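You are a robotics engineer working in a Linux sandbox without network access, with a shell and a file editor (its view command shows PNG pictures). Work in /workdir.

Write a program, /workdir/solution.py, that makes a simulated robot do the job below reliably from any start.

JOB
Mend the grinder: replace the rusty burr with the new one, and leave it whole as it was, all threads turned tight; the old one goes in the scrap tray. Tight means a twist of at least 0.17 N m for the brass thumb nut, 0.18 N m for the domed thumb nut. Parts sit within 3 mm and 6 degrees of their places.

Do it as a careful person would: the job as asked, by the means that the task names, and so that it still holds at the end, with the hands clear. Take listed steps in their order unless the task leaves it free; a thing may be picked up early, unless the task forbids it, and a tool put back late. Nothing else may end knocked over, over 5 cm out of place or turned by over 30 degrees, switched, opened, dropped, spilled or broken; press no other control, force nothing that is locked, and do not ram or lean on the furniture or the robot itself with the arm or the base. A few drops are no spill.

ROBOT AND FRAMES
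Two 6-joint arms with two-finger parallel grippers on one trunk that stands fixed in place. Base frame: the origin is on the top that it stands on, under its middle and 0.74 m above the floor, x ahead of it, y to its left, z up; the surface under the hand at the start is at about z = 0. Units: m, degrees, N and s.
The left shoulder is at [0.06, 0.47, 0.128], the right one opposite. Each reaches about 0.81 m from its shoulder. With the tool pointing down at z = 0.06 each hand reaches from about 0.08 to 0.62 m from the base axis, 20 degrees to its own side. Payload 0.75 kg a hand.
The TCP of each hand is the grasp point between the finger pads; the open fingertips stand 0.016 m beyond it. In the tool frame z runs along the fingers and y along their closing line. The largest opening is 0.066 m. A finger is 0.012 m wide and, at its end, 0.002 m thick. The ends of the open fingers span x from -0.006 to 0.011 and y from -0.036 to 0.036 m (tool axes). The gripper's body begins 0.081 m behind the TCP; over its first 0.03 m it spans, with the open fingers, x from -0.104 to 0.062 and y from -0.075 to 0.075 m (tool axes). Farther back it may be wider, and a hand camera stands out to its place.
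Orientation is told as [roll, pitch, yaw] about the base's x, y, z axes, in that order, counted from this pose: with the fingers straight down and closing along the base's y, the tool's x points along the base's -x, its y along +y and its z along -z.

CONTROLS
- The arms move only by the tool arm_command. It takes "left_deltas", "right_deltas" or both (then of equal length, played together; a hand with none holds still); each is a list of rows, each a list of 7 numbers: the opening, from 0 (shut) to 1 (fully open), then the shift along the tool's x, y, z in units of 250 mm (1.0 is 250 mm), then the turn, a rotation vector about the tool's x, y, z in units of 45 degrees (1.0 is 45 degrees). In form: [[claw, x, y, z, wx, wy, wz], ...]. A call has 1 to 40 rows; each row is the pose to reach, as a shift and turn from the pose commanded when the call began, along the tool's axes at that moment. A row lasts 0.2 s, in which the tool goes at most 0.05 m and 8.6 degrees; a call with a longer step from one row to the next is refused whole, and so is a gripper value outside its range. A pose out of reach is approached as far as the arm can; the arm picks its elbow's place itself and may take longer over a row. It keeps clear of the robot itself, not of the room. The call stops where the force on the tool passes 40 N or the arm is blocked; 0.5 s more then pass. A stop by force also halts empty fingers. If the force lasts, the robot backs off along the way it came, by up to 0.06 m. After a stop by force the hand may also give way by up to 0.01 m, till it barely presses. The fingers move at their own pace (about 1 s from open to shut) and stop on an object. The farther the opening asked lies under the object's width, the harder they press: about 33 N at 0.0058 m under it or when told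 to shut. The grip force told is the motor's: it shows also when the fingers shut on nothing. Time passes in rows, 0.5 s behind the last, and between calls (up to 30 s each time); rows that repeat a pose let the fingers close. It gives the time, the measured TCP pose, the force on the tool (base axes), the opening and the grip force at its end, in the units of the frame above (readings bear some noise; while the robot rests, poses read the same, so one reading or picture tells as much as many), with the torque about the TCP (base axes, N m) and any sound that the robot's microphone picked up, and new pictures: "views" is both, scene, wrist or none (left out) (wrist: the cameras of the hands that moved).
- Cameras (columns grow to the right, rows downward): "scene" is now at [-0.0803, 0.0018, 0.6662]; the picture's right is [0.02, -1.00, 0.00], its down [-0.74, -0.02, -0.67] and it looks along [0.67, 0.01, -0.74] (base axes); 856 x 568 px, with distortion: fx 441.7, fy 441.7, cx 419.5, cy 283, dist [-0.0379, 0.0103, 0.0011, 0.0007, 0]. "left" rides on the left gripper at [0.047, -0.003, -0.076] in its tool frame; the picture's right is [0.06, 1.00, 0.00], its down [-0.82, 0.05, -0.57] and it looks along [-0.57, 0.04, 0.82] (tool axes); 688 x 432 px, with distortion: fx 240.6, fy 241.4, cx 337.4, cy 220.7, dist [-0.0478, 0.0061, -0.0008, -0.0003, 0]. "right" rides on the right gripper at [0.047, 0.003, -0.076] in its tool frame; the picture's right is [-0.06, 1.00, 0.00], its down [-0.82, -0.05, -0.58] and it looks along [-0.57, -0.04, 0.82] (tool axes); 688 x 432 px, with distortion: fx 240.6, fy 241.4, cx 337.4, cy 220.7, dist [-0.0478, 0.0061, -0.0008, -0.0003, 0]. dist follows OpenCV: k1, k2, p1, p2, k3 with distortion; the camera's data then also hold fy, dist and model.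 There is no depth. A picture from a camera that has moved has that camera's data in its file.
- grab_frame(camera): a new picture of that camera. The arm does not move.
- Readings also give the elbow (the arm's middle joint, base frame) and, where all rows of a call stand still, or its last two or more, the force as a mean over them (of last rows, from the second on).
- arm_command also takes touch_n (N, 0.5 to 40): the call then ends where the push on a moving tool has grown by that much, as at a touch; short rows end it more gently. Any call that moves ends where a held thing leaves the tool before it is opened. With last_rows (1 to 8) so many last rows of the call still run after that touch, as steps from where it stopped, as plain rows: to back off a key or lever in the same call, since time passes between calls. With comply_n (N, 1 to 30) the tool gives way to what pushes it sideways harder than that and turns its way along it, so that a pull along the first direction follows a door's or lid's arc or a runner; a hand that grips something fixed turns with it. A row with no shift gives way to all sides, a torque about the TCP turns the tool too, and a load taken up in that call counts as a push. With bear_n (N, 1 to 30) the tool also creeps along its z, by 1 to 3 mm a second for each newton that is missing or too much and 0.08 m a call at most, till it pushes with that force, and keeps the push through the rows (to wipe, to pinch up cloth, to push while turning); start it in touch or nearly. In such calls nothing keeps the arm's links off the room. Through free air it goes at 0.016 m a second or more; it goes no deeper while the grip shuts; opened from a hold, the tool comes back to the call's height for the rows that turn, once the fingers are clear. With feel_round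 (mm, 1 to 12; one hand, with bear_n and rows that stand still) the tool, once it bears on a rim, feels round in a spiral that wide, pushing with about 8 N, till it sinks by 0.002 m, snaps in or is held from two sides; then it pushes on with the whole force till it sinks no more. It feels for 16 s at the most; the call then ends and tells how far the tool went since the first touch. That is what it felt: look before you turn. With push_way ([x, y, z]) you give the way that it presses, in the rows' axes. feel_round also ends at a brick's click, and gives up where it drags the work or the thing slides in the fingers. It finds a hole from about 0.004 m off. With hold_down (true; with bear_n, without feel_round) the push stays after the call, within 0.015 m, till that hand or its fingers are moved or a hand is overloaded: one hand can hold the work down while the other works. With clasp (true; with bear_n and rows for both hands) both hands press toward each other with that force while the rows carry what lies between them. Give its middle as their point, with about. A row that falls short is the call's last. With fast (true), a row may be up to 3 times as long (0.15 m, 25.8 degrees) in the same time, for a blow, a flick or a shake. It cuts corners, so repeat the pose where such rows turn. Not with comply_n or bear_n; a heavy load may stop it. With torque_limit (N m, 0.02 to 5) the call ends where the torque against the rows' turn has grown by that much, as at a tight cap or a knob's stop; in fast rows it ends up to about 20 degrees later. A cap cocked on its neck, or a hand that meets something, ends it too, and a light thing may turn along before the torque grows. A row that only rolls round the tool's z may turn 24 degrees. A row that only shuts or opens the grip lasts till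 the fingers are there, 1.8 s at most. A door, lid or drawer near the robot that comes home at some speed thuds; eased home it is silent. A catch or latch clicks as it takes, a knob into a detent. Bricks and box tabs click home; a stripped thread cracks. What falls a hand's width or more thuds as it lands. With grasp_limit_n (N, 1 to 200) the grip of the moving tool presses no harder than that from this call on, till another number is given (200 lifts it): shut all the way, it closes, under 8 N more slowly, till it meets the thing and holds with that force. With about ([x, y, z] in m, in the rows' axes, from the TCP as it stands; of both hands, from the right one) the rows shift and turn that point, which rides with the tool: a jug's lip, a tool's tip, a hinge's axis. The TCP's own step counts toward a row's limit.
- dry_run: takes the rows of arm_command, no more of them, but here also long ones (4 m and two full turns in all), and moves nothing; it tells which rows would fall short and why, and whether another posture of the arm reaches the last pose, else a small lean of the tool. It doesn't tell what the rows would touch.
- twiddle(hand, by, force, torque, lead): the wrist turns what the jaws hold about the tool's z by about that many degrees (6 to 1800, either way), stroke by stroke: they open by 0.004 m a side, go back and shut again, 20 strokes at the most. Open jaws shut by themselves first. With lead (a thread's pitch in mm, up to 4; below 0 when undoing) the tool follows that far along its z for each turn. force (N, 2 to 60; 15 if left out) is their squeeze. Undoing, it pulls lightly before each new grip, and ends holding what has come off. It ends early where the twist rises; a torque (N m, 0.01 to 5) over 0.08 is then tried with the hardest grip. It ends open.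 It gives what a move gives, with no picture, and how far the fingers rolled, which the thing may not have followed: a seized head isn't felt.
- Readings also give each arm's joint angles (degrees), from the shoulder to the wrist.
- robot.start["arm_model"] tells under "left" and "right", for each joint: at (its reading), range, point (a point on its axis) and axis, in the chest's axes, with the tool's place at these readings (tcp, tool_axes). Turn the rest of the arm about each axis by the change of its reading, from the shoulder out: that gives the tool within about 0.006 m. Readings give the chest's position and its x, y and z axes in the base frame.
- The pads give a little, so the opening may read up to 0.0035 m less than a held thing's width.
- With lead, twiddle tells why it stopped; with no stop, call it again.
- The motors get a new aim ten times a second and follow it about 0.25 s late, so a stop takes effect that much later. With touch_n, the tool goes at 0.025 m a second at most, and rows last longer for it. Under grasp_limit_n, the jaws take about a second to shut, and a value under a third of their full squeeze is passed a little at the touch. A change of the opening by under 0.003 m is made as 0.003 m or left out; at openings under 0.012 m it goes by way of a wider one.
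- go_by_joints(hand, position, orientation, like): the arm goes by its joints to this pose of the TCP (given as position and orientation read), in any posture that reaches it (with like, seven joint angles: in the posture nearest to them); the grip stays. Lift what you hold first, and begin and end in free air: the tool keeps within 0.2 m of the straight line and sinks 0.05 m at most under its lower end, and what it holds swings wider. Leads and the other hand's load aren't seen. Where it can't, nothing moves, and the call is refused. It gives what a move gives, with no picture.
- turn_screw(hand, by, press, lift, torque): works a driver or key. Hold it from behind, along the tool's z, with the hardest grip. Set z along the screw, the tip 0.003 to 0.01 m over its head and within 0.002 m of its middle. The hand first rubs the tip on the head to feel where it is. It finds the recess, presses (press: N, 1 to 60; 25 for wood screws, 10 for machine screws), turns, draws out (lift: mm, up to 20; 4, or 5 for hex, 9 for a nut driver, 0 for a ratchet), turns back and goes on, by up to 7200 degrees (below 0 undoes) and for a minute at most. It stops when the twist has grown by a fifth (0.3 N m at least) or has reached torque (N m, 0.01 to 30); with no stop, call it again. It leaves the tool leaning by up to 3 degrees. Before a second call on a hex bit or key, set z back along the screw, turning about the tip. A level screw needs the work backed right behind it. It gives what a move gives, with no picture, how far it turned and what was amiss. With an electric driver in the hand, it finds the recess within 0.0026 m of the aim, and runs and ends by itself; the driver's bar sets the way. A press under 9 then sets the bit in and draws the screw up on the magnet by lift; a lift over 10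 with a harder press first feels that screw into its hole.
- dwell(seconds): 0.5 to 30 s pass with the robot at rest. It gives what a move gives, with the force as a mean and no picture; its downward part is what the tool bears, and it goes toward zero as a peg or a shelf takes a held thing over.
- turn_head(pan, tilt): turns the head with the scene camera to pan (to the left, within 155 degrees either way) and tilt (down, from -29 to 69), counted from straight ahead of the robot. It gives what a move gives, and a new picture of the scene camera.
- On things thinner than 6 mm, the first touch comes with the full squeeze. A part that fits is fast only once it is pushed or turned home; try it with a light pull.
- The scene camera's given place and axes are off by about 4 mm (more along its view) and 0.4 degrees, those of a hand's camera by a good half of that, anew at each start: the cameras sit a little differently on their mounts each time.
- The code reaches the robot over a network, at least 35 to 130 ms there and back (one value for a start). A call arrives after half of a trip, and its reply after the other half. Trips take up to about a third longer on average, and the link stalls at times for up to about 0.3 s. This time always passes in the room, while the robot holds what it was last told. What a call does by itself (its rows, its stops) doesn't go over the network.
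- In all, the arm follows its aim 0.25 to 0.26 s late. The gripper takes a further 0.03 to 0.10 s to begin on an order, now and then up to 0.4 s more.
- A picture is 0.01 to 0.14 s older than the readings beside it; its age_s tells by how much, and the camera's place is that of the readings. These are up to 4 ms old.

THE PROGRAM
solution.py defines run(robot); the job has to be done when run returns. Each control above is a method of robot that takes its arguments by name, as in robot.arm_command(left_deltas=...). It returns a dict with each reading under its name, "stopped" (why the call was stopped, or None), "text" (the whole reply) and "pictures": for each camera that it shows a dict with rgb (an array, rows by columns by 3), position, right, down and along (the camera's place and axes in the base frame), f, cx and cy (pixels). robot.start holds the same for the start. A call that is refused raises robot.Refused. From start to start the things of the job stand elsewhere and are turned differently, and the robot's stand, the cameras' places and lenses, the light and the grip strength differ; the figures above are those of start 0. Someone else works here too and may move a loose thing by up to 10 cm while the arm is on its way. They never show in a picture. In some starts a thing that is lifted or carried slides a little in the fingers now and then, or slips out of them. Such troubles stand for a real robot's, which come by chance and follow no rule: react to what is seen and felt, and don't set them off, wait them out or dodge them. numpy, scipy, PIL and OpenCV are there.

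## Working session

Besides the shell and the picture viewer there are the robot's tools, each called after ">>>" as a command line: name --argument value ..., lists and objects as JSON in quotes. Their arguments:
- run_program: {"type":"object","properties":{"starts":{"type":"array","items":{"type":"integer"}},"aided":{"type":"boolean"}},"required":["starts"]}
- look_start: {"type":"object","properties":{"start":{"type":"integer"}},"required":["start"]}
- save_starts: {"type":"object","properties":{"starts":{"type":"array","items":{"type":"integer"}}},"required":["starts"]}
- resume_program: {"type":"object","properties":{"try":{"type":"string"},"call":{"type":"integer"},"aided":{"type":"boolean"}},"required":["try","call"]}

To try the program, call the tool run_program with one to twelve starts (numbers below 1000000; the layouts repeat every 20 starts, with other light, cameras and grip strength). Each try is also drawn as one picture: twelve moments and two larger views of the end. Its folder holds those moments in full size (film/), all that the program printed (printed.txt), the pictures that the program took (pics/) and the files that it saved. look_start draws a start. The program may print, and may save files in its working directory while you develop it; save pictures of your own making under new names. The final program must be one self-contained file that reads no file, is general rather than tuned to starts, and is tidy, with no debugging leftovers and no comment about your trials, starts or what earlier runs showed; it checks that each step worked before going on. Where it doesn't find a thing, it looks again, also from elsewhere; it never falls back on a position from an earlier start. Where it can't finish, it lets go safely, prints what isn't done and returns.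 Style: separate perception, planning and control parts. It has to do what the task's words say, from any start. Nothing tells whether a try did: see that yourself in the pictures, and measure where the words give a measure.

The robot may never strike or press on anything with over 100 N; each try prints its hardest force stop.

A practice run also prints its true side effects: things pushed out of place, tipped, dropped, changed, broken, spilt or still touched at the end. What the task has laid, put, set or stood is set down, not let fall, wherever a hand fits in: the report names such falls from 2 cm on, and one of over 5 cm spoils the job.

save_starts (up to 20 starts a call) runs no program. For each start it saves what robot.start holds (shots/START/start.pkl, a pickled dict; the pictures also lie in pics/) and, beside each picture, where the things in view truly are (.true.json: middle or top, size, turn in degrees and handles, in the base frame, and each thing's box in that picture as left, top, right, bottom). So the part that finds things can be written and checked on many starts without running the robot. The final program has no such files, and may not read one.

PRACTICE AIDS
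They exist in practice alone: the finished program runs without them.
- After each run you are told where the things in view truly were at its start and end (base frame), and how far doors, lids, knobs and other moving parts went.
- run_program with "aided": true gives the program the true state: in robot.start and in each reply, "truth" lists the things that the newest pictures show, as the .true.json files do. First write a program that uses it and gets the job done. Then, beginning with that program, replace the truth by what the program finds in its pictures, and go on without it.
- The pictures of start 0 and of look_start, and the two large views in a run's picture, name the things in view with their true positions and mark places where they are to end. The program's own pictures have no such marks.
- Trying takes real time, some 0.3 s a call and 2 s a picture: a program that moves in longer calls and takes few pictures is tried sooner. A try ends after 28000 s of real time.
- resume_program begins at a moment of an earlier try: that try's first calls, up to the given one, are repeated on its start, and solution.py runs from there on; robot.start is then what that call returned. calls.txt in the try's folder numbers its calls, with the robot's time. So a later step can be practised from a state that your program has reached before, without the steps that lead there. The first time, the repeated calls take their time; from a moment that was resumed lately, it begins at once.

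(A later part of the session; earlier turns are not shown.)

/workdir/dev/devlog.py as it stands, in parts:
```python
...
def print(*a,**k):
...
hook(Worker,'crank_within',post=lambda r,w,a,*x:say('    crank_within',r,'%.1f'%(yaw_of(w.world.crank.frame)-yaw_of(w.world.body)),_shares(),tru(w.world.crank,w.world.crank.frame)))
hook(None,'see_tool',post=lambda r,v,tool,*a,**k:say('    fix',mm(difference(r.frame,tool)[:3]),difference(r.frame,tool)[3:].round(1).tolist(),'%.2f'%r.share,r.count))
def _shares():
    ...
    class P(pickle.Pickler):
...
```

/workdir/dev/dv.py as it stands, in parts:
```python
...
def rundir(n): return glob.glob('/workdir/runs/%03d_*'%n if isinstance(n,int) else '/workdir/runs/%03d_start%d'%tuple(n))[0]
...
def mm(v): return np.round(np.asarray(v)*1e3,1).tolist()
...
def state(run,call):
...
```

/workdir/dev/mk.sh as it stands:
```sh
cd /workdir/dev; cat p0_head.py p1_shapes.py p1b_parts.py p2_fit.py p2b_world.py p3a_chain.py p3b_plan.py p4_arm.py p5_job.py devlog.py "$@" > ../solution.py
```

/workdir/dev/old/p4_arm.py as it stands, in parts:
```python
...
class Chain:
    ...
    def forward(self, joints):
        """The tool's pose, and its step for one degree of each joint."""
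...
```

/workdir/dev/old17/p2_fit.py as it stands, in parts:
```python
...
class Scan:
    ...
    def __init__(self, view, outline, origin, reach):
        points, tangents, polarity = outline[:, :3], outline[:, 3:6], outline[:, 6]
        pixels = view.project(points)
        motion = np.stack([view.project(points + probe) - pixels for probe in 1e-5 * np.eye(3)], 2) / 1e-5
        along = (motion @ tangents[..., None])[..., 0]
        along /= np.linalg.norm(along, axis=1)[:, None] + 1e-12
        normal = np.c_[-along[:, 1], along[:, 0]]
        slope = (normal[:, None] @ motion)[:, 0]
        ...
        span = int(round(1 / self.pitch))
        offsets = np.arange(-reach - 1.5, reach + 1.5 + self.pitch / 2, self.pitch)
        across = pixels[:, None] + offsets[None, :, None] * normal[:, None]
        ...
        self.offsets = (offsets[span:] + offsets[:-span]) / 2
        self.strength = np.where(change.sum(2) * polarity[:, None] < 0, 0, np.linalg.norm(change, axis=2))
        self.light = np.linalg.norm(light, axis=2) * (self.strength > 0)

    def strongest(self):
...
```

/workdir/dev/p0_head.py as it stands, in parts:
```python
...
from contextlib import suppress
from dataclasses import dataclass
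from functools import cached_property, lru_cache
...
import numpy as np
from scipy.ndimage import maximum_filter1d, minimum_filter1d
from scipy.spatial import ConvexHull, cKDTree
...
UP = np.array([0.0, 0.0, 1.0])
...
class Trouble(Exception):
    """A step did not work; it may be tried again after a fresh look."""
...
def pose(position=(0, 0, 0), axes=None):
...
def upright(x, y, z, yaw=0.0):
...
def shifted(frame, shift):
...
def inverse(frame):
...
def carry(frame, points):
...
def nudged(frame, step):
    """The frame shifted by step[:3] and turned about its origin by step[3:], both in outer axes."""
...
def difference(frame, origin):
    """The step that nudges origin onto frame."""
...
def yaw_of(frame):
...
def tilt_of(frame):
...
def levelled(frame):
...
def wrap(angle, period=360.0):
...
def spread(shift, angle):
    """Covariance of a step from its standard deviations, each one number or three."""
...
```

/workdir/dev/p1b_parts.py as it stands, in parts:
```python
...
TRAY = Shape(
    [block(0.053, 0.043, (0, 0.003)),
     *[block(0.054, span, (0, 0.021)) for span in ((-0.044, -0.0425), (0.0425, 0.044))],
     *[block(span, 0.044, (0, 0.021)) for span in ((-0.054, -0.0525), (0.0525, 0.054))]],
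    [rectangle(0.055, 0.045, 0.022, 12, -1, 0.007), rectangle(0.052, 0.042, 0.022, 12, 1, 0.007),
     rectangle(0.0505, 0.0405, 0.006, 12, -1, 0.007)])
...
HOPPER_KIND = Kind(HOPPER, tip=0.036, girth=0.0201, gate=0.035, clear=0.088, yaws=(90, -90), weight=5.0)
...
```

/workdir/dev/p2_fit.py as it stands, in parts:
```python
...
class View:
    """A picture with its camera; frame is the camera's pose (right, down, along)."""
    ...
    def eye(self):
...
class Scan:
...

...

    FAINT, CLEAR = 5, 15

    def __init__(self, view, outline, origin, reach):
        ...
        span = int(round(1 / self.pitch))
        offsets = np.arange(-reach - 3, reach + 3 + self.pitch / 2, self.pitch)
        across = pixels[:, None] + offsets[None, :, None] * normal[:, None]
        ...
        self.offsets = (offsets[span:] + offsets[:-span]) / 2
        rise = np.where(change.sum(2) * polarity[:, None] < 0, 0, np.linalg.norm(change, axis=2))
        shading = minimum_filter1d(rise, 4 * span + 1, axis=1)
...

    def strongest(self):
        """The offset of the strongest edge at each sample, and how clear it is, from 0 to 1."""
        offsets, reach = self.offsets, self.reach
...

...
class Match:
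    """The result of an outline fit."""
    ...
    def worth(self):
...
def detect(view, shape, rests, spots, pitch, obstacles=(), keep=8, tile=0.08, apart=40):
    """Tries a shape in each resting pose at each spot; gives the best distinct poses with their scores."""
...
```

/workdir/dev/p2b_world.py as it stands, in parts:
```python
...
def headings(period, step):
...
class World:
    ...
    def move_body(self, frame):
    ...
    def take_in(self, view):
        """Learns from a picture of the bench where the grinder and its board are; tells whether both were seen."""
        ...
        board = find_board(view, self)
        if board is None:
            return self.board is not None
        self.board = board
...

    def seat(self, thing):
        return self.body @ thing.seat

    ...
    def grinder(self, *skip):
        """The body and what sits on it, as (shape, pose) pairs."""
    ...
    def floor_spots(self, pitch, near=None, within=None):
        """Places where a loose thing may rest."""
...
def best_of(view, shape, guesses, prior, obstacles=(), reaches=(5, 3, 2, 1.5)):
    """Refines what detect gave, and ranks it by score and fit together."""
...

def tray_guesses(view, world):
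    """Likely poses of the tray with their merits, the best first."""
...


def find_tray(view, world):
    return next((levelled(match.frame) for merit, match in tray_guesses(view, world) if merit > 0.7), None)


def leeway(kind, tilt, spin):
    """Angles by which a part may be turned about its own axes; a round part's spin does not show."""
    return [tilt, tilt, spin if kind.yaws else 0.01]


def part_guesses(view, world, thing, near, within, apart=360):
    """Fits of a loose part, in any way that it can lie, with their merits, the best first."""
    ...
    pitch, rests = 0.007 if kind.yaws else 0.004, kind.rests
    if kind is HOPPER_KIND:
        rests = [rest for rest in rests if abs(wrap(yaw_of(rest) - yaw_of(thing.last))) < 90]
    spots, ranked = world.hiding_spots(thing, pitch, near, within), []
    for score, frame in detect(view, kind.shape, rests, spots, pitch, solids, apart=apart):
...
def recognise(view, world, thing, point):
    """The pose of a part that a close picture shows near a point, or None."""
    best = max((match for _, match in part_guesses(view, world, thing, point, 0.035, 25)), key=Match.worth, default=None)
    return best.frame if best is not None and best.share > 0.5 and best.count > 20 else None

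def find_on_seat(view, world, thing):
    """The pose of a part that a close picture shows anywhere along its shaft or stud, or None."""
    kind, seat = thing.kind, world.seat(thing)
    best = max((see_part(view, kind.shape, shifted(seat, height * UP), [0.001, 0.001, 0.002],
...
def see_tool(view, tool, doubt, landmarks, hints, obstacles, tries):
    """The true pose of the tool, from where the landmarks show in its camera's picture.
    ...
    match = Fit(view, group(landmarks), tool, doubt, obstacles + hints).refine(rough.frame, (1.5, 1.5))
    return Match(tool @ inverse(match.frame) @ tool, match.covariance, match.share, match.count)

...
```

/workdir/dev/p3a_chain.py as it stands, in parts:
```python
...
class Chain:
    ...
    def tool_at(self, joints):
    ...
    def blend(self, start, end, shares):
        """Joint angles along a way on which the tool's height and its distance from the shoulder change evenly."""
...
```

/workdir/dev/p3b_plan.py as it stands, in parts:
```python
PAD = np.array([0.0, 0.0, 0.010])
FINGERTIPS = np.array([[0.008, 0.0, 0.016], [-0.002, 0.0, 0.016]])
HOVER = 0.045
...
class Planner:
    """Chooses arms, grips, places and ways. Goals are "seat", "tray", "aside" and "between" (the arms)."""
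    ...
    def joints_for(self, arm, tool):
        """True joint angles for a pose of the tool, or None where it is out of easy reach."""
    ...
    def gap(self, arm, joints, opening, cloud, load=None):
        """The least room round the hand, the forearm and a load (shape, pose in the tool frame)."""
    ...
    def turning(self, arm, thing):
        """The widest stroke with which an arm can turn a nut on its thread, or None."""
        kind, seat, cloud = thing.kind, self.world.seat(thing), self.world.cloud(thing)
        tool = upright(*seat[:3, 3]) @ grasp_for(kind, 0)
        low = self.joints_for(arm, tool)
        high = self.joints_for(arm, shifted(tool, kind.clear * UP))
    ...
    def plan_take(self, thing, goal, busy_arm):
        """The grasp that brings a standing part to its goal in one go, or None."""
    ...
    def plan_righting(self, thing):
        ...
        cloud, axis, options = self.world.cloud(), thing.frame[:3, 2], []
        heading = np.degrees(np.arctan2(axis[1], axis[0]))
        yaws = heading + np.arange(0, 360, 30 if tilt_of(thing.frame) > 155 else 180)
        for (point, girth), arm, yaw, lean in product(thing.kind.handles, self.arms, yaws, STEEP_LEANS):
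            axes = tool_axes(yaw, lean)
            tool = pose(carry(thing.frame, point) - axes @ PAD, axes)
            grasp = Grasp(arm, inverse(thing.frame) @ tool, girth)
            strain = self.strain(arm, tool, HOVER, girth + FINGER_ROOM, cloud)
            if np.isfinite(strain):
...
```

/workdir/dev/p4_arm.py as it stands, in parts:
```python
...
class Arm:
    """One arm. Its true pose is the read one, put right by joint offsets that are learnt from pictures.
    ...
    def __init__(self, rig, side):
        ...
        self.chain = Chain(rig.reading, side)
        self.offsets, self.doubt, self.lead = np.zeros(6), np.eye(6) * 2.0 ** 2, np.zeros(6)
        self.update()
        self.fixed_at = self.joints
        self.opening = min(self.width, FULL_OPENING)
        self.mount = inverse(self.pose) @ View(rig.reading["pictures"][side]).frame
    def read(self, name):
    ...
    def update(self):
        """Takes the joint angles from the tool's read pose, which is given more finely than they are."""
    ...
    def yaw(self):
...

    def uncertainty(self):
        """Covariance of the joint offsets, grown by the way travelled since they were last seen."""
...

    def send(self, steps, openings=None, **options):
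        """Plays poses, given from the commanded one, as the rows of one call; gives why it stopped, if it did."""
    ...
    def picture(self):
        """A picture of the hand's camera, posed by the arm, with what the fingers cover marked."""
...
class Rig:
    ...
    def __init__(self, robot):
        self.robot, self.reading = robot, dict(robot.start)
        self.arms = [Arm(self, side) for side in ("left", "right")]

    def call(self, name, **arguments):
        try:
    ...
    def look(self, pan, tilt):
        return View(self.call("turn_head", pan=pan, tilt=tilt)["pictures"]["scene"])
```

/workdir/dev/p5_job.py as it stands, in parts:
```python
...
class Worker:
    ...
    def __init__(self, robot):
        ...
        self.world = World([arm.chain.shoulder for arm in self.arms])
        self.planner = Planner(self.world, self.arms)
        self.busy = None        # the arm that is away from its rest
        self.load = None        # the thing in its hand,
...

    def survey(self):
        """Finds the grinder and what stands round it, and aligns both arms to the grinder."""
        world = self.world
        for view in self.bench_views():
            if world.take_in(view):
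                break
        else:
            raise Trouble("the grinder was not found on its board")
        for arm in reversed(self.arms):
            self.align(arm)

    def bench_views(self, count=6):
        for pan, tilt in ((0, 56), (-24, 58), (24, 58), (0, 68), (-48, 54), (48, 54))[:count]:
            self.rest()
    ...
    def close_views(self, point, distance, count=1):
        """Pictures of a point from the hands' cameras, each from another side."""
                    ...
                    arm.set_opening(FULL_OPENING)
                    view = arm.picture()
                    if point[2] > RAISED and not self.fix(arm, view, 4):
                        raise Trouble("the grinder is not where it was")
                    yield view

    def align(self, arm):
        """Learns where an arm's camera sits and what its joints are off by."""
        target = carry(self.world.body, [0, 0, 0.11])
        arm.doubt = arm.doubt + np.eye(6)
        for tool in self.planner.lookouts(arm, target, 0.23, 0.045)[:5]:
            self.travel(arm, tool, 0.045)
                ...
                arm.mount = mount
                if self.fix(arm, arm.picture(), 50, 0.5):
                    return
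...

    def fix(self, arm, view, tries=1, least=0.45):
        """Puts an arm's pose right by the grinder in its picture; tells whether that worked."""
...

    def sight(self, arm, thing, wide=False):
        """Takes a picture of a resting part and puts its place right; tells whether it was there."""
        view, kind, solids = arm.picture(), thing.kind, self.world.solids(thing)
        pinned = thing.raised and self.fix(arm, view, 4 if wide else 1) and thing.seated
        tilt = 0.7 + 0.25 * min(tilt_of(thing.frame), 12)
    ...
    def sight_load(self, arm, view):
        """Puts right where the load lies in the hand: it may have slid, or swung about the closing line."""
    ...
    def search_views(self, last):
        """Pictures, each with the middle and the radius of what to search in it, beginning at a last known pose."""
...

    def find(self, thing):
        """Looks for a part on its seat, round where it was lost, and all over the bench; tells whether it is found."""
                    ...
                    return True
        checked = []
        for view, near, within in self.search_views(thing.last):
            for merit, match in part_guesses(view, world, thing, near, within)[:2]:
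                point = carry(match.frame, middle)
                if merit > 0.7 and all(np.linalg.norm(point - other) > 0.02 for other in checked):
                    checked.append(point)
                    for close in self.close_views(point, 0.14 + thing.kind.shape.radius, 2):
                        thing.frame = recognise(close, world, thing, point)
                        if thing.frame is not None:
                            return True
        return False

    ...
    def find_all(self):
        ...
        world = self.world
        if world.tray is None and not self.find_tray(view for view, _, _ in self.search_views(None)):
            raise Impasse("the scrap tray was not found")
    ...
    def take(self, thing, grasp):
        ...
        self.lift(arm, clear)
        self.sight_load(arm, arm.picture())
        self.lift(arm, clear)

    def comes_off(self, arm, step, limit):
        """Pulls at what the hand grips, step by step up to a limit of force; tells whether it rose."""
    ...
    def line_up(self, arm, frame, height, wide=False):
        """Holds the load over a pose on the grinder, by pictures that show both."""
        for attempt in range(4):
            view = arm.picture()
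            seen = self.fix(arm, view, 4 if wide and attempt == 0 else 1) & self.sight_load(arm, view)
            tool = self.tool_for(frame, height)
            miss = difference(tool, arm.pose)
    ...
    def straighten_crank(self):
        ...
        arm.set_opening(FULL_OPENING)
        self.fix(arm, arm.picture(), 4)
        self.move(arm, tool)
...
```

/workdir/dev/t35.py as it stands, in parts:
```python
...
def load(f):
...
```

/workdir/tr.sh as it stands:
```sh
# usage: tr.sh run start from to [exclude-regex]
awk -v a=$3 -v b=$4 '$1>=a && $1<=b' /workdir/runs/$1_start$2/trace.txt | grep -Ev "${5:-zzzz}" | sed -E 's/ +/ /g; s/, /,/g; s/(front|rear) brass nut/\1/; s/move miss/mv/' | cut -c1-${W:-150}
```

View /workdir/pics/z.png

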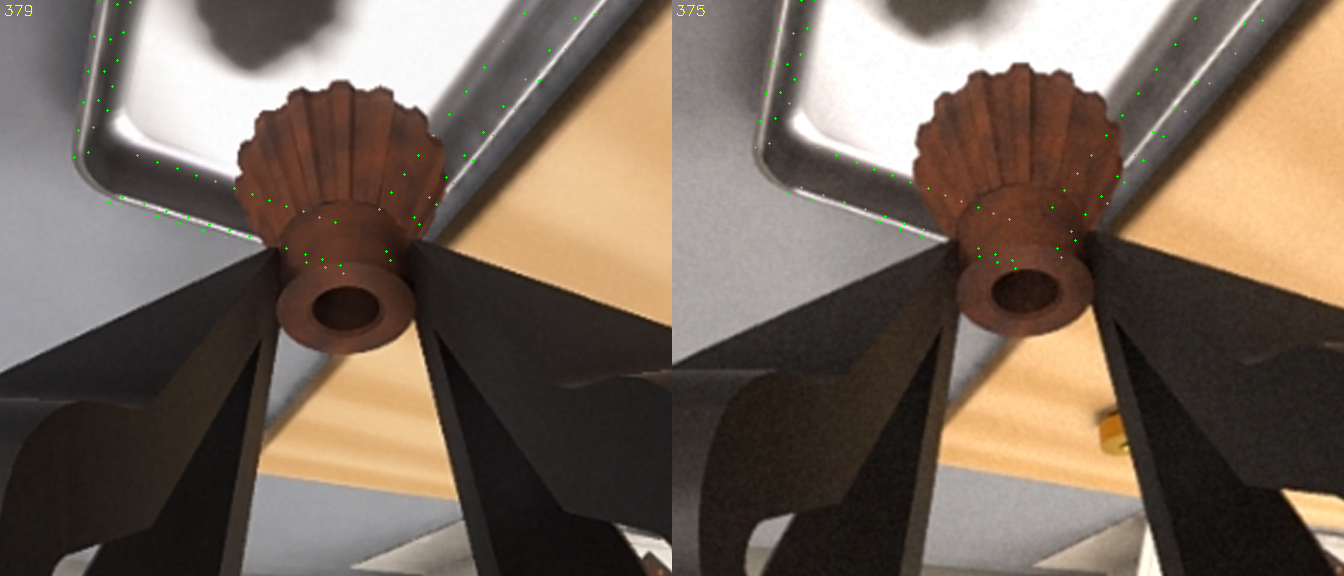

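```bash
cd /workdir/dev; export OMP_NUM_THREADS=1 OPENBLAS_NUM_THREADS=1; cat > ed.py <<'EOF'
class Ed:
    def __init__(s,f): s.f='/workdir/dev/'+f; s.t=open(s.f).read()
    def r(s,a,b,n=1):
        assert s.t.count(a)==n,(s.f,s.t.count(a),a[:70]); s.t=s.t.replace(a,b); return s
    def cut(s,a,z,b=''):
        assert s.t.count(a)==1,(s.f,s.t.count(a),a[:70]); i=s.t.index(a); j=s.t.index(z,i+1); s.t=s.t[:i]+b+s.t[j:]; return s
    def w(s): open(s.f,'w').write(s.t)
EOF
python - <<'EOF'
from ed import Ed
Ed('p0_head.py').r("import maximum_filter1d, minimum_filter1d","import maximum_filter1d").r("import dataclass","import dataclass, replace").w()
e=Ed('p2_fit.py')
e.r("np.arange(-reach - 3, reach + 3 + self.pitch / 2, self.pitch)","np.arange(-reach - 1.5, reach + 1.5 + self.pitch / 2, self.pitch)")
e.cut("        rise = np.where(","\n    def strongest","""        self.strength = np.where(change.sum(2) * polarity[:, None] < 0, 0, np.linalg.norm(change, axis=2))
        self.light = np.linalg.norm(light, axis=2) * (self.strength > 0)
""")
e.r("FAINT, CLEAR = 5, 15","FAINT, CLEAR = 5, 25").w()

e=Ed('p2b_world.py')
e.cut("        if board is None:\n            return self.board is not None","\n    def seat(","""        self.board = self.board if board is None else board
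        return self.board is not None
""")
e.cut("def tray_guesses","\n\ndef leeway",'''def find_tray(view, world):
    """The pose of the scrap tray in a picture of the bench, or None."""
    guesses = detect(view, TRAY, headings(180, 10), world.floor_spots(0.008), 0.008, world.grinder(), tile=0.16)
    prior = spread([0.005, 0.005, 0.003], [0.5, 0.5, 4])
    ranked = best_of(view, TRAY, guesses, prior, world.grinder(), (7, 5, 3, 2, 1.5))
    return next((levelled(match.frame) for merit, match in ranked if merit > 0.7), None)
''')
e.r("""    if kind is HOPPER_KIND:
        rests = [rest for rest in rests if abs(wrap(yaw_of(rest) - yaw_of(thing.last))) < 90]
""","""    if thing.last is None:
        rests = [rest for rest in rests if tilt_of(rest) < 1]
    elif kind is HOPPER_KIND:
        rests = [rest for rest in rests if abs(wrap(yaw_of(rest) - yaw_of(thing.last))) < 80]
""")
e.cut("    best = max((match for _, match in part_guesses(view, world, thing, point, 0.035, 25))","\n\ndef find_on_seat","""    guesses = part_guesses(view, world, thing, point, 0.035, 25)
    best = max((match for merit, match in guesses if merit > 0.78 and match.share > 0.55), key=Match.worth, default=None)
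    return None if best is None else best.frame
""")
e.r("    return Match(tool @ inverse(match.frame) @ tool, match.covariance, match.share, match.count)","    return replace(match, frame=tool @ inverse(match.frame) @ tool)")
e.t=e.t.rstrip('\n')+'''


class Alignment:
    """A Kalman filter over what the joints of both arms are off by, and over the grinder's x, y and yaw."""

    JOINTS = np.array([1.2, 1.0, 1.0, 2.5, 2.5, 2.5])
    BODY = np.array([0.006, 0.006, 2.5])

    def __init__(self, world, arms):
        self.world, self.arms = world, arms
        self.doubt = np.diag(np.r_[self.JOINTS, self.JOINTS, 0, 0, 0] ** 2)
        self.seen_at = {arm.side: arm.joints for arm in arms}

    def forget_body(self):
        self.doubt[-3:], self.doubt[:, -3:] = 0, 0
        self.doubt += np.diag(np.r_[0.2 * self.JOINTS, 0.2 * self.JOINTS, self.BODY] ** 2)

    def grown(self, arm, shoved):
        """The doubt at a new picture: greater after a long way, and much greater if the grinder was shoved."""
        travel = np.linalg.norm((arm.joints - self.seen_at[arm.side]) * [1, 1, 1, 1, 1, 0.3])
        drift = self.JOINTS * (0.12 if shoved else min(0.02 + 0.0016 * travel, 0.1))
        drifts = [drift * (other is arm) for other in self.arms] + [self.BODY * (0.55 if shoved else 0.07)]
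        return self.doubt + np.diag(np.concatenate(drifts) ** 2)

    def slopes(self, arm):
        """How the tool moves against the grinder for a change of each unknown."""
        tool, jacobian = arm.chain.forward(arm.joints + arm.offsets)
        swing = np.r_[np.radians(np.cross(UP, tool[:3, 3] - self.world.body[:3, 3])), UP]
        return np.column_stack([jacobian * (other is arm) for other in self.arms] + [-np.eye(6)[:, :2], -swing])

    def pose_doubt(self, arm, doubt):
        slopes = self.slopes(arm)
        return slopes @ doubt @ slopes.T + spread(0.00005, 0.02)

    def correct(self, arm, match, doubt):
        """Takes up the pose of a tool that a picture of the grinder gave."""
        slopes, seen = self.slopes(arm), inverse(self.world.body) @ match.frame
        gain = doubt @ slopes.T @ np.linalg.inv(self.pose_doubt(arm, doubt))
        for _ in range(3):
            change = gain @ difference(self.world.body @ seen, arm.pose)
            for other, step in zip(self.arms, change[:-3].reshape(-1, 6)):
                other.offsets = other.offsets + step
            self.world.move_body(nudged(self.world.body, np.r_[change[-3:-1], 0, 0, 0, change[-1]]))
        self.doubt = doubt - gain @ slopes @ doubt + gain @ match.covariance @ gain.T
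        self.doubt = (self.doubt + self.doubt.T) / 2
        self.seen_at[arm.side] = arm.joints


'''
e.w()

e=Ed('p4_arm.py')
e.r("self.offsets, self.doubt, self.lead = np.zeros(6), np.eye(6) * 2.0 ** 2, np.zeros(6)","self.offsets, self.lead = np.zeros(6), np.zeros(6)")
e.r("        self.update()\n        self.fixed_at = self.joints\n","        self.update()\n")
e.cut("    def uncertainty","    def send")
e.r("""        self.arms = [Arm(self, side) for side in ("left", "right")]
""","""        self.arms = [Arm(self, side) for side in ("left", "right")]
        self.scene_shift = np.zeros(3)      # what the scene camera's given place is off by
""")
e.r("""        return View(self.call("turn_head", pan=pan, tilt=tilt)["pictures"]["scene"])
""","""        view = View(self.call("turn_head", pan=pan, tilt=tilt)["pictures"]["scene"])
        view.frame = shifted(view.frame, self.scene_shift)
        return view
""").w()

e=Ed('p3b_plan.py')
e.r("""        kind, seat, cloud = thing.kind, self.world.seat(thing), self.world.cloud(thing)
        tool = upright""","""        kind, seat, cloud = thing.kind, self.world.seat(thing), self.world.cloud(thing)
        cloud = cloud[cloud[:, 2] > seat[2, 3] + 0.004]
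        tool = upright""")
e.r("""            tool = pose(carry(thing.frame, point) - axes @ PAD, axes)
""","""            tool = pose(carry(thing.frame, point) - axes @ PAD, axes)
            tool = shifted(tool, max(0.0, floor + 0.003 - carry(tool, FINGERTIPS)[:, 2].min()) * UP)
""")
e.r("""        heading = np.degrees(np.arctan2(axis[1], axis[0]))
""","""        floor = carry(thing.frame, thing.kind.shape.corners)[:, 2].min()
        heading = np.degrees(np.arctan2(axis[1], axis[0]))
""").w()

e=Ed('p5_job.py')
e.r("""        self.planner = Planner(self.world, self.arms)
""","""        self.alignment = Alignment(self.world, self.arms)
        self.planner = Planner(self.world, self.arms)
""")
e.cut("    def survey","    def bench_views",'''    def survey(self):
        """Finds the grinder on its board, and aligns both arms and the scene camera to it."""
        world = self.world
        if not any(world.take_in(view) for view in self.bench_views()):
            raise Trouble("the grinder was not found on its board")
        self.alignment.forget_body()
        seen = world.body
        for arm in reversed(self.arms):
            self.align(arm)
        shift = difference(world.body, seen)[:3]
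        self.rig.scene_shift, world.board = self.rig.scene_shift + shift, shifted(world.board, shift)

''')
e.r("not self.fix(arm, view, 4):","not self.fix(arm, view, wide=True):")
e.r("        arm.doubt = arm.doubt + np.eye(6)\n","")
e.r("self.fix(arm, arm.picture(), 50, 0.5)","self.fix(arm, arm.picture(), wide=True, tries=60)")
e.cut("    def fix(","    def sight(",'''    def fix(self, arm, view, wide=False, tries=12):
        """Puts an arm's pose right by the grinder in its picture; tells whether that worked."""
        world, alignment = self.world, self.alignment
        unsure = [thing for thing in world.things if thing.seated and thing is not world.hopper]
        hints = [(thing.kind.shape, thing.frame) for thing in unsure if thing.kind.thread]
        others = [(thing.kind.shape, thing.frame) for thing in unsure if not thing.kind.thread]
        if self.load:
            others.append((self.load.kind.shape, arm.pose @ self.held))

        def look(shoved):
            doubt = alignment.grown(arm, shoved)
            return see_tool(view, arm.pose, alignment.pose_doubt(arm, doubt), world.grinder(*unsure), hints, others,
                            tries if shoved else 1), doubt

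        match, doubt = look(shoved=False)
        if (wide or match.share < 0.76) and self.load is not world.hopper:
            rival = look(shoved=True)
            if rival[0].worth() > 1.15 * match.worth():
                match, doubt = rival
        if match.share < 0.5 or match.count < 16:
            return False
        alignment.correct(arm, match, doubt)
        view.frame = arm.pose @ arm.mount
        return True

''')
e.r("self.fix(arm, view, 4 if wide else 1) and","self.fix(arm, view, wide) and")
e.cut("        checked = []\n","    def find_tray",'''        checked = []
        for point in self.suspects(thing):
            if all(np.linalg.norm(point - other) > 0.02 for other in checked):
                checked.append(point)
                for view in self.close_views(point, 0.14 + thing.kind.shape.radius, 2):
                    thing.frame = recognise(view, world, thing, point)
                    if thing.frame is not None:
                        return True
        return False

''')
e.r("    def find(self, thing):",'''    def suspects(self, thing):
        """Points at which a lost part seems to lie: likely ones as they are seen, then the best of the others."""
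        doubtful = []
        for view, near, within in self.search_views(thing.last):
            for merit, match in part_guesses(view, self.world, thing, near, within)[:2]:
                point = carry(match.frame, thing.kind.shape.middle)
                if merit > 0.82:
                    yield point
                elif merit > 0.68:
                    doubtful.append((merit, point))
        yield from (point for _, point in sorted(doubtful, key=lambda pair: -pair[0])[:5])

    def find(self, thing):''')
e.r("not self.find_tray(view for view, _, _ in self.search_views(None)):","not self.find_tray(self.bench_views()):")
e.r("""        view = arm.picture()
        self.sight_load(arm, view)
        if goal == "tray":
            if not self.find_tray(chain([view], self.bench_views())):
""","""        self.sight_load(arm, arm.picture())
        if goal == "tray":
            if not self.find_tray(chain([self.rig.look(0, 56)], self.bench_views())):
""")
e.r("""            seen = self.fix(arm, view, 4 if wide and attempt == 0 else 1) & self.sight_load(arm, view)
""","""            hidden = self.load is self.world.hopper
            seen = (self.fix(arm, view, wide and attempt == 0) or hidden) & self.sight_load(arm, view)
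""")
e.r('"""Holds the load over a pose on the grinder, by pictures that show both."""','"""Holds the load over a pose on the grinder, by pictures that show both unless the load hides the grinder."""')
e.r("self.fix(arm, arm.picture(), 4)","self.fix(arm, arm.picture(), wide=True)")
e.w()
EOF
grep -n "fix(" p5_job.py; sed -i '/^hook(None,.tray_guesses/d' devlog.py; sed -i "s/^hook(World,'take_in'.*/hook(World,'take_in',post=lambda r,w,v:say('   take_in',r,fr(w.body),fr(w.board)))\nhook(None,'best_of',post=lambda r,v,s,*a,**k:s is TRAY and say('   tray',[('%.2f %.2f\/%d'%(m,f.share,f.count),fr(f.frame)) for m,f in r[:3]]))\nhook(Worker,'survey',post=lambda r,w:say('   survey',mm(w.rig.scene_shift),fr(w.world.body),[a.offsets.round(1).tolist() for a in w.arms]))/" devlog.py; sed -i "s/'%.2f'%r.share,r.count))/'%.2f'%r.share,r.count,'w%.0f'%r.worth()))/" devlog.py
```

```text
95:                    if point[2] > RAISED and not self.fix(arm, view, wide=True):
110:                if self.fix(arm, arm.picture(), wide=True, tries=60):
114:    def fix(self, arm, view, wide=False, tries=12):
142:        pinned = thing.raised and self.fix(arm, view, wide) and thing.seated
374:            seen = (self.fix(arm, view, wide and attempt == 0) or hidden) & self.sight_load(arm, view)
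404:            self.fix(arm, view)
528:            self.fix(arm, view)
545:        self.fix(arm, arm.picture(), wide=True)
547:        self.fix(arm, arm.picture())
```

```bash
cd /workdir/dev; export OMP_NUM_THREADS=1 OPENBLAS_NUM_THREADS=1; python - <<'EOF'
from ed import Ed
e=Ed('p5_job.py')
e.r("""        tilt = 0.7 + 0.25 * min(tilt_of(thing.frame), 12)
""","""        if pinned:
            thing.frame = pose((*self.world.seat(thing)[:2, 3], thing.frame[2, 3]), thing.frame[:3, :3])
        tilt = 0.7 + 0.25 * min(tilt_of(thing.frame), 12)
""")
e.r("""            if height < ((kind.thread + kind.gate) / 2 if kind.thread else 0.0035):
""","""            if height < kind.thread - 0.0045:
                raise Trouble(f"the {self.load.name} has missed its seat")
            if height < ((kind.thread + kind.gate) / 2 if kind.thread else 0.0035):
""")
e.r("""                if thing.placed:
                    return
""","""                if thing.placed and thing is self.world.hopper:
                    thing.frame = upright(*frame[:2, 3], seat[2, 3], yaw_of(frame))
                if thing.placed:
                    return
""")
e.r("""            if grasp is None:
                goal, grasp = "between", self.planner.plan_take(thing, "between", self.busy)
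""","""            if grasp is None and self.relayed is not thing:
                goal, grasp = "between", self.planner.plan_take(thing, "between", self.busy)
        self.relayed = thing if goal == "between" else None
""")
e.r("""        self.girth = 0.0        # its width between the pads
""","""        self.girth = 0.0        # its width between the pads
        self.relayed = None     # the thing that has just been put between the arms
""").w()
EOF
W=200 sh ../tr.sh 017 2 1600 1646 "move miss|feel miss|lowered|>>| fix |sight" | cut -c1-150; cat > t31.py <<'EOF'
from dv import *
S=pickle.load(open(rundir((17,2))+'/state.pkl','rb')); w=state((17,2),1640); P=w.planner; W=w.world; a=w.arms[1]; th=W.nuts[0]
print(w.load, w.busy and w.busy.side, a.pose[:3,3],a.opening,a.width)
G=P.plan_take(th,'between',w.busy); tool=shifted(G.tool(th),HOVER*UP); e=P.joints_for(a,tool); s=a.joints+a.offsets; cloud=W.cloud(); print(G.arm.side,s.round(),e.round())
for q in a.chain.blend(s,e,np.linspace(0,1,9)): print(mm(a.chain.tool_at(q)[:3,3]),round(1e3*P.gap(a,q,.035,cloud),1),end='; ')
print(P.plan_take(th,'seat',w.busy))
EOF
python t31.py
```

```text
1608 load 0.87/39#3 H [-1.7,-0.1,17.9] rel [-95.4,-74.9,-77.6] [0.8,0.5,-106.0] TRUE d=[1,2,-1] tilt 1 yaw -93.0
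1609 travel right miss [-0.2,-0.7,1.3] q [82.0,28.0,82.0,-4.0,68.0,-6.0] p [139.7,-2.1,64.3] F [1.0,7.6,-1.9] Tz 0.0 w 23.2/33
1610 load 0.86/38#2 H [-1.6,-0.1,17.9] rel [-94.2,-117.5,-54.6] [0.3,0.0,-106.0] TRUE d=[1,2,0] tilt 0 yaw -93.0
1627 BRING front seat t 2864.2
1627 TAKE front right lean 10 t 2864.2
1628 travel right miss [2.2,0.9,2.9] q [81.0,22.0,92.0,-3.0,55.0,-7.0] p [143.1,0.3,68.0] F [1.1,7.7,-0.4] Tz 0.0 w 34.0/0
1640 load 0.84/37#0 H [1.2,-0.1,20.4] rel [-91.9,-114.9,-77.5] [1.2,1.3,-106.4] TRUE d=[1,2,-1] tilt 0 yaw -92.0
1640 PRINT Setback: the right arm has no clear way to [ 0.158 -0. 0.065]
1640 WITHDRAW
1643 travel right miss [-0.2,4.0,3.8] q [38.0,15.0,100.0,-7.0,55.0,27.0] p [418.0,-216.4,81.1] F [0.4,1.4,2.1] Tz 0.01 w 23.2/32
1644 load 0.89/39#2 H [0.7,-0.0,21.1] rel [190.7,-326.6,-40.8] [-1.4,-1.9,178.8] TRUE d=[0,-1,3] tilt 2 yaw -167.0
Thing(name='front brass nut', kind=Kind(shape=<dv.Shape object at 0x7f8e347e7490>, tip=0.003, girth=0.0235, gate=0.011, clear=0.023, thread=0.0063, yaws=(), weight=0.0, falls=(48, 90, 180), handles=(((0, 0, 0.0105), 0.0235),)), seat=array([[ 1.   ,  0.   ,  0.   , -0.057],
       [ 0.   ,  1.   ,  0.   ,  0.057],
       [ 0.   ,  0.   ,  1.   ,  0.089],
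       [ 0.   ,  0.   ,  0.   ,  1.   ]]), frame=None, last=array([[-0.7445, -0.6677,  0.    ,  0.246 ],
       [ 0.6677, -0.7445,  0.    , -0.2563],
       [ 0.    ,  0.    ,  1.    ,  0.0129],
       [ 0.    ,  0.    ,  0.    ,  1.    ]]), seated=False, placed=False, buried=False) right [ 0.1421 -0.0003  0.0437] 0.0 0.0232Traceback (most recent call last):
  File "/workdir/dev/t31.py", line 4, in <module>
    G=P.plan_take(th,'between',w.busy); tool=shifted(G.tool(th),HOVER*UP); e=P.joints_for(a,tool); s=a.joints+a.offsets; cloud=W.cloud(); print(G.arm.side,s.round(),e.round())
  File "<string>", line 1235, in plan_take
  File "<string>", line 1225, in grips
  File "<string>", line 1049, in tool
  File "<string>", line 1038, in grip_frame
  File "<string>", line 107, in tilt_of
TypeError: 'NoneType' object is not subscriptable
```

```bash
cd /workdir/dev; ls -lt | head -30; wc -l p*.py devlog.py e_full.py; cat mk.sh; cat devlog.py; cat e_full.py
```

```text
total 230040
-rw-r--r-- 1 agent agent       551 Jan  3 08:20 t31.py
-rw-r--r-- 1 agent agent     32165 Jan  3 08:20 p5_job.py
-rw-r--r-- 1 agent agent      7057 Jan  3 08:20 devlog.py
-rw-r--r-- 1 agent agent     17739 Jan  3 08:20 p3b_plan.py
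-rw-r--r-- 1 agent agent      7702 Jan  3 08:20 p4_arm.py
-rw-r--r-- 1 agent agent     14931 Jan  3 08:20 p2b_world.py
-rw-r--r-- 1 agent agent     13256 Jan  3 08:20 p2_fit.py
-rw-r--r-- 1 agent agent      3656 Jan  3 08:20 p0_head.py
-rw-r--r-- 1 agent agent       378 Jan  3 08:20 ed.py
-rw-r--r-- 1 agent agent       994 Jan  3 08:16 t38.py
-rw-r--r-- 1 agent agent 198779931 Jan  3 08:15 fixcases.pkl
-rw-r--r-- 1 agent agent      3667 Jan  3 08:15 dv.py
-rw-r--r-- 1 agent agent       910 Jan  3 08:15 t37.py
drwxr-xr-x 2 agent agent      4096 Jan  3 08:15 old17
-rw-r--r-- 1 agent agent      2016 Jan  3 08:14 t36.py
-rw-r--r-- 1 agent agent      3791 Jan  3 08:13 t35.py
-rw-r--r-- 1 agent agent       415 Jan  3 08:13 t34.py
-rw-r--r-- 1 agent agent     90842 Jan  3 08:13 fix_17_2.pkl
-rw-r--r-- 1 agent agent    279616 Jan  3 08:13 fix_17_3.pkl
-rw-r--r-- 1 agent agent    149495 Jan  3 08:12 fix_17_19.pkl
-rw-r--r-- 1 agent agent    133590 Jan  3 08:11 fix_17_16.pkl
-rw-r--r-- 1 agent agent      3335 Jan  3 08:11 t33.py
-rw-r--r-- 1 agent agent       391 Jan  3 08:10 t32.py
-rw-r--r-- 1 agent agent       551 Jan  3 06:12 t30.py
-rw-r--r-- 1 agent agent      1601 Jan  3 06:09 t6.py
-rw-r--r-- 1 agent agent        48 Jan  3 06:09 e_full.py
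drwxr-xr-x 2 agent agent      4096 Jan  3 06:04 old16
drwxr-xr-x 2 agent agent      4096 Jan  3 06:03 old
-rw-r--r-- 1 agent agent       696 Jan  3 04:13 t28.py
   127 p0_head.py
   175 p1_shapes.py
    96 p1b_parts.py
   248 p2_fit.py
   298 p2b_world.py
    70 p3a_chain.py
   305 p3b_plan.py
   164 p4_arm.py
   669 p5_job.py
     0 parts_dev.py
    96 devlog.py
     2 e_full.py
  2250 total
cd /workdir/dev; cat p0_head.py p1_shapes.py p1b_parts.py p2_fit.py p2b_world.py p3a_chain.py p3b_plan.py p4_arm.py p5_job.py devlog.py "$@" > ../solution.py
import pickle, os, sys, time, traceback
LOG=[]; NC=[0]; TR=[None]; STATE={}; OUT=open('trace.txt','w',buffering=1)
def mm(v): return np.round(np.asarray(v)*1e3,1).tolist()
def say(*a): print(NC[0],*a,file=OUT)
_print=print
def print(*a,**k):
    if 'file' not in k: _print(NC[0],'PRINT',*a,file=OUT); _print(NC[0],*a)
    else: _print(*a,**k)
_call=Rig.call
def _lcall(self,name,**k):
    r=_call(self,name,**k); NC[0]+=1
    if r.get('truth'): TR[0]=r['truth']
    LOG.append((name,k,{a:b for a,b in r.items() if a not in('pictures','truth','text')},NC[0]))
    if name=='turn_head': LOG.append(('look','scene',dict(truth=TR[0],cam={k:v for k,v in r['pictures']['scene'].items() if k!='rgb'}),NC[0]))
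    snd=[l for l in r['text'].split('\n') if not l.startswith(('left_','right_','chest','head pan','t:','left joints','right joints'))]
    if snd and name=='arm_command': say('   >>',' | '.join(snd)[:200])
    return r
def _lgrab(self,camera):
    r=self.robot.grab_frame(camera=camera); NC[0]+=1; TR[0]=r.get('truth'); a=[a for a in self.arms if a.side==camera][0]
    LOG.append(('grab',camera,dict(truth=TR[0],tool=a.pose,mount=a.mount,width=a.width,cam={k:v for k,v in r['pictures'][camera].items() if k!='rgb'}),NC[0])); return r['pictures'][camera]
Rig.call=_lcall; Rig.grab=_lgrab
NAMES={'domed nut':'domed thumb nut','front brass nut':'brass thumb nut','rear brass nut':'brass thumb nut','hopper':'iron hopper','new burr':'burr'}
def tru(thing,F):
    c=[t for t in TR[0] or [] if t['name']==NAMES.get(thing.name,thing.name)]
    if not c: return ''
    p=carry(F,thing.kind.shape.middle) if F is not None else np.zeros(3); t=min(c,key=lambda t:np.linalg.norm(t['centre']-p))
    return 'TRUE d=%s tilt %s yaw %s'%(np.round((p-t['centre'])*1e3).astype(int).tolist(),t['tilt'],t['yaw'])+(' at %s'%t['centre'] if np.linalg.norm(p-t['centre'])>.02 else '')
def st(a): return 'p %s F %s Tz %s w %.1f/%.0f'%(mm(a.pose[:3,3]),a.read('wrist_force'),a.read('ft_torque')[2],a.width*1e3,a.read('grip_force'))
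def hook(cls,name,pre=None,post=None):
    f=getattr(cls,name) if cls else globals()[name]
    def g(*a,**k):
        if pre: pre(*a,**k)
        r=f(*a,**k)
        if post: post(r,*a,**k)
        return r
    if cls: setattr(cls,name,g)
    else: globals()[name]=g
LAST={}
def _keep(r,view,shape,expected,*a,**k):
    LAST.setdefault('m',[]).append(r)
    if LOG and LOG[-1][0]=='grab': LOG[-1][2].setdefault('fits',[]).append((view.frame,expected,r.frame,r.share,r.count))
hook(None,'see_part',post=_keep); hook(None,'see_load',post=_keep)
def fr(F): return None if F is None else (np.round(F[:3,3]*1e3).astype(int).tolist(),round(tilt_of(F)),round(yaw_of(F)))
hook(Worker,'crank_within',post=lambda r,w,a,*x:say('    crank_within',r,'%.1f'%(yaw_of(w.world.crank.frame)-yaw_of(w.world.body)),_shares(),tru(w.world.crank,w.world.crank.frame)))
hook(None,'see_tool',post=lambda r,v,tool,*a,**k:say('    fix',mm(difference(r.frame,tool)[:3]),difference(r.frame,tool)[3:].round(1).tolist(),'%.2f'%r.share,r.count,'w%.0f'%r.worth()))
def _shares():
    M=LAST.pop('m',[]); m=max(M,key=lambda m:m.share,default=None)
    return '' if m is None else '%.2f/%d#%d'%(m.share,m.count,[x is m for x in M].index(True))
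hook(Worker,'sight',post=lambda r,w,a,t,*x,**k:say('    sight',t.name,r,_shares(),mm((inverse(w.world.seat(t))@t.frame)[:3,3] if t.seated else t.frame[:3,3]),turn_of(t.frame).round(0).tolist() if t.kind.yaws else 'tl %.0f'%tilt_of(t.frame),tru(t,t.frame)))
hook(Worker,'sight_load',post=lambda r,w,a,*x,**k:say('    load',_shares(),'H',mm(w.held[:3,3]),'rel',mm((inverse(w.world.seat(w.load))@a.pose@w.held)[:3,3]),turn_of(a.pose@w.held).round(1).tolist(),tru(w.load,a.pose@w.held)))
hook(Worker,'move',post=lambda r,w,a,T,*x,**k:say('      move miss',mm(difference(a.pose,T)[:3]),st(a)))
hook(Worker,'feel',post=lambda r,w,a,T,*x,**k:say('      feel miss',mm(difference(a.pose,T)[:3]),st(a)))
hook(Worker,'travel',post=lambda r,w,a,T,*x,**k:say('   travel',a.side,'miss',mm(difference(a.pose,T)[:3]),'q',a.joints.round().tolist(),st(a)))
hook(Arm,'roll',post=lambda r,a,keys,*x,**k:say('      roll',len(keys),max(keys,key=lambda k:abs(k[1]))[1],st(a),'yaw %.0f'%a.yaw))
hook(Worker,'comes_off',post=lambda r,w,a,*x:say('    pull',r,st(a)))
hook(Worker,'lower',post=lambda r,w,a,F,*x,**k:say('   lowered %.1f'%(w.height_over(a,F)*1e3),st(a)))
hook(Worker,'wiggle',post=lambda r,w,a,*x,**k:say('   wiggle',r,st(a)))
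hook(None,'part_guesses',post=lambda r,v,w,t,*a,**k:(_shares(),say('   guesses',t.name,[('%.2f %.2f/%d'%(m,f.share,f.count),fr(f.frame)) for m,f in r[:3]],tru(t,r[0][1].frame) if r else '')))
hook(None,'recognise',post=lambda r,v,w,t,p:say('   recognise',t.name,fr(r),tru(t,r)))
hook(None,'find_on_seat',post=lambda r,v,w,t:say('   on_seat',t.name,_shares(),None if r is None else mm((inverse(w.seat(t))@r)[:3,3]),tru(t,r)))
hook(World,'take_in',post=lambda r,w,v:say('   take_in',r,fr(w.body),fr(w.board)))
hook(None,'best_of',post=lambda r,v,s,*a,**k:s is TRAY and say('   tray',[('%.2f %.2f/%d'%(m,f.share,f.count),fr(f.frame)) for m,f in r[:3]]))
hook(Worker,'survey',post=lambda r,w:say('   survey',mm(w.rig.scene_shift),fr(w.world.body),[a.offsets.round(1).tolist() for a in w.arms]))
hook(Worker,'take',pre=lambda w,t,g:say('  TAKE',t.name,g.arm.side,'lean %.0f'%tilt_of(g.tool(t)[:3,:3]@TOOL_DOWN),'t',w.rig.reading['t']))
def snap(w,*key):
    rob=w.rig.robot; rd=w.rig.reading; w.rig.robot=None; w.rig.reading={k:v for k,v in rd.items() if k not in('pictures','truth')}
    names={id(v):k for k,v in globals().items() if isinstance(v,(Shape,Kind))}
    import io; b=io.BytesIO()
    class P(pickle.Pickler):
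        def persistent_id(s,o):
            if id(o) in names: return names[id(o)]
            if isinstance(o,type) and globals().get(o.__name__) is o and o.__name__ in('Worker','Rig','Arm','Chain','World','Thing','Planner','Turning','Grasp'): return o.__name__
    try: P(b).dump(w); STATE[NC[0]]=(key,b.getvalue())
    except Exception as e: say('snapfail',e)
    w.rig.robot=rob; w.rig.reading=rd
def unsnap(robot,path,call):
    import io; key,b=pickle.load(open(path+'/state.pkl','rb'))[call]
    class U(pickle.Unpickler):
        def persistent_load(s,k): return globals()[k]
    w=U(io.BytesIO(b)).load(); w.rig.robot=robot; w.rig.reading.update(robot.start); NC[0]=call; return w,key
def _find(w,t):
    snap(w,t.name,'find'); say('FIND',t.name,fr(t.last),'t',w.rig.reading['t'])
hook(Worker,'find',pre=_find)
def _bring(w,t,goal): snap(w,t.name,goal); say('BRING',t.name,goal,'t',w.rig.reading['t'])
hook(Worker,'bring',pre=_bring)
def _withdraw(w): snap(w,'withdraw'); say('WITHDRAW')
hook(Worker,'withdraw',pre=_withdraw)
_mend=mend
def mend(w):
    try: _mend(w)
    except Exception: say(traceback.format_exc()); raise
def guarded(f):
    try: f()
    except Exception as e: say(traceback.format_exc()); print('FAILED at call',NC[0],repr(e)[:150])
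    finally: pickle.dump(LOG,open('log.pkl','wb')); pickle.dump(STATE,open('state.pkl','wb')); print('cpu %.0f'%time.process_time())
_run=run
def run(robot):
    guarded(lambda:_run(robot))
```

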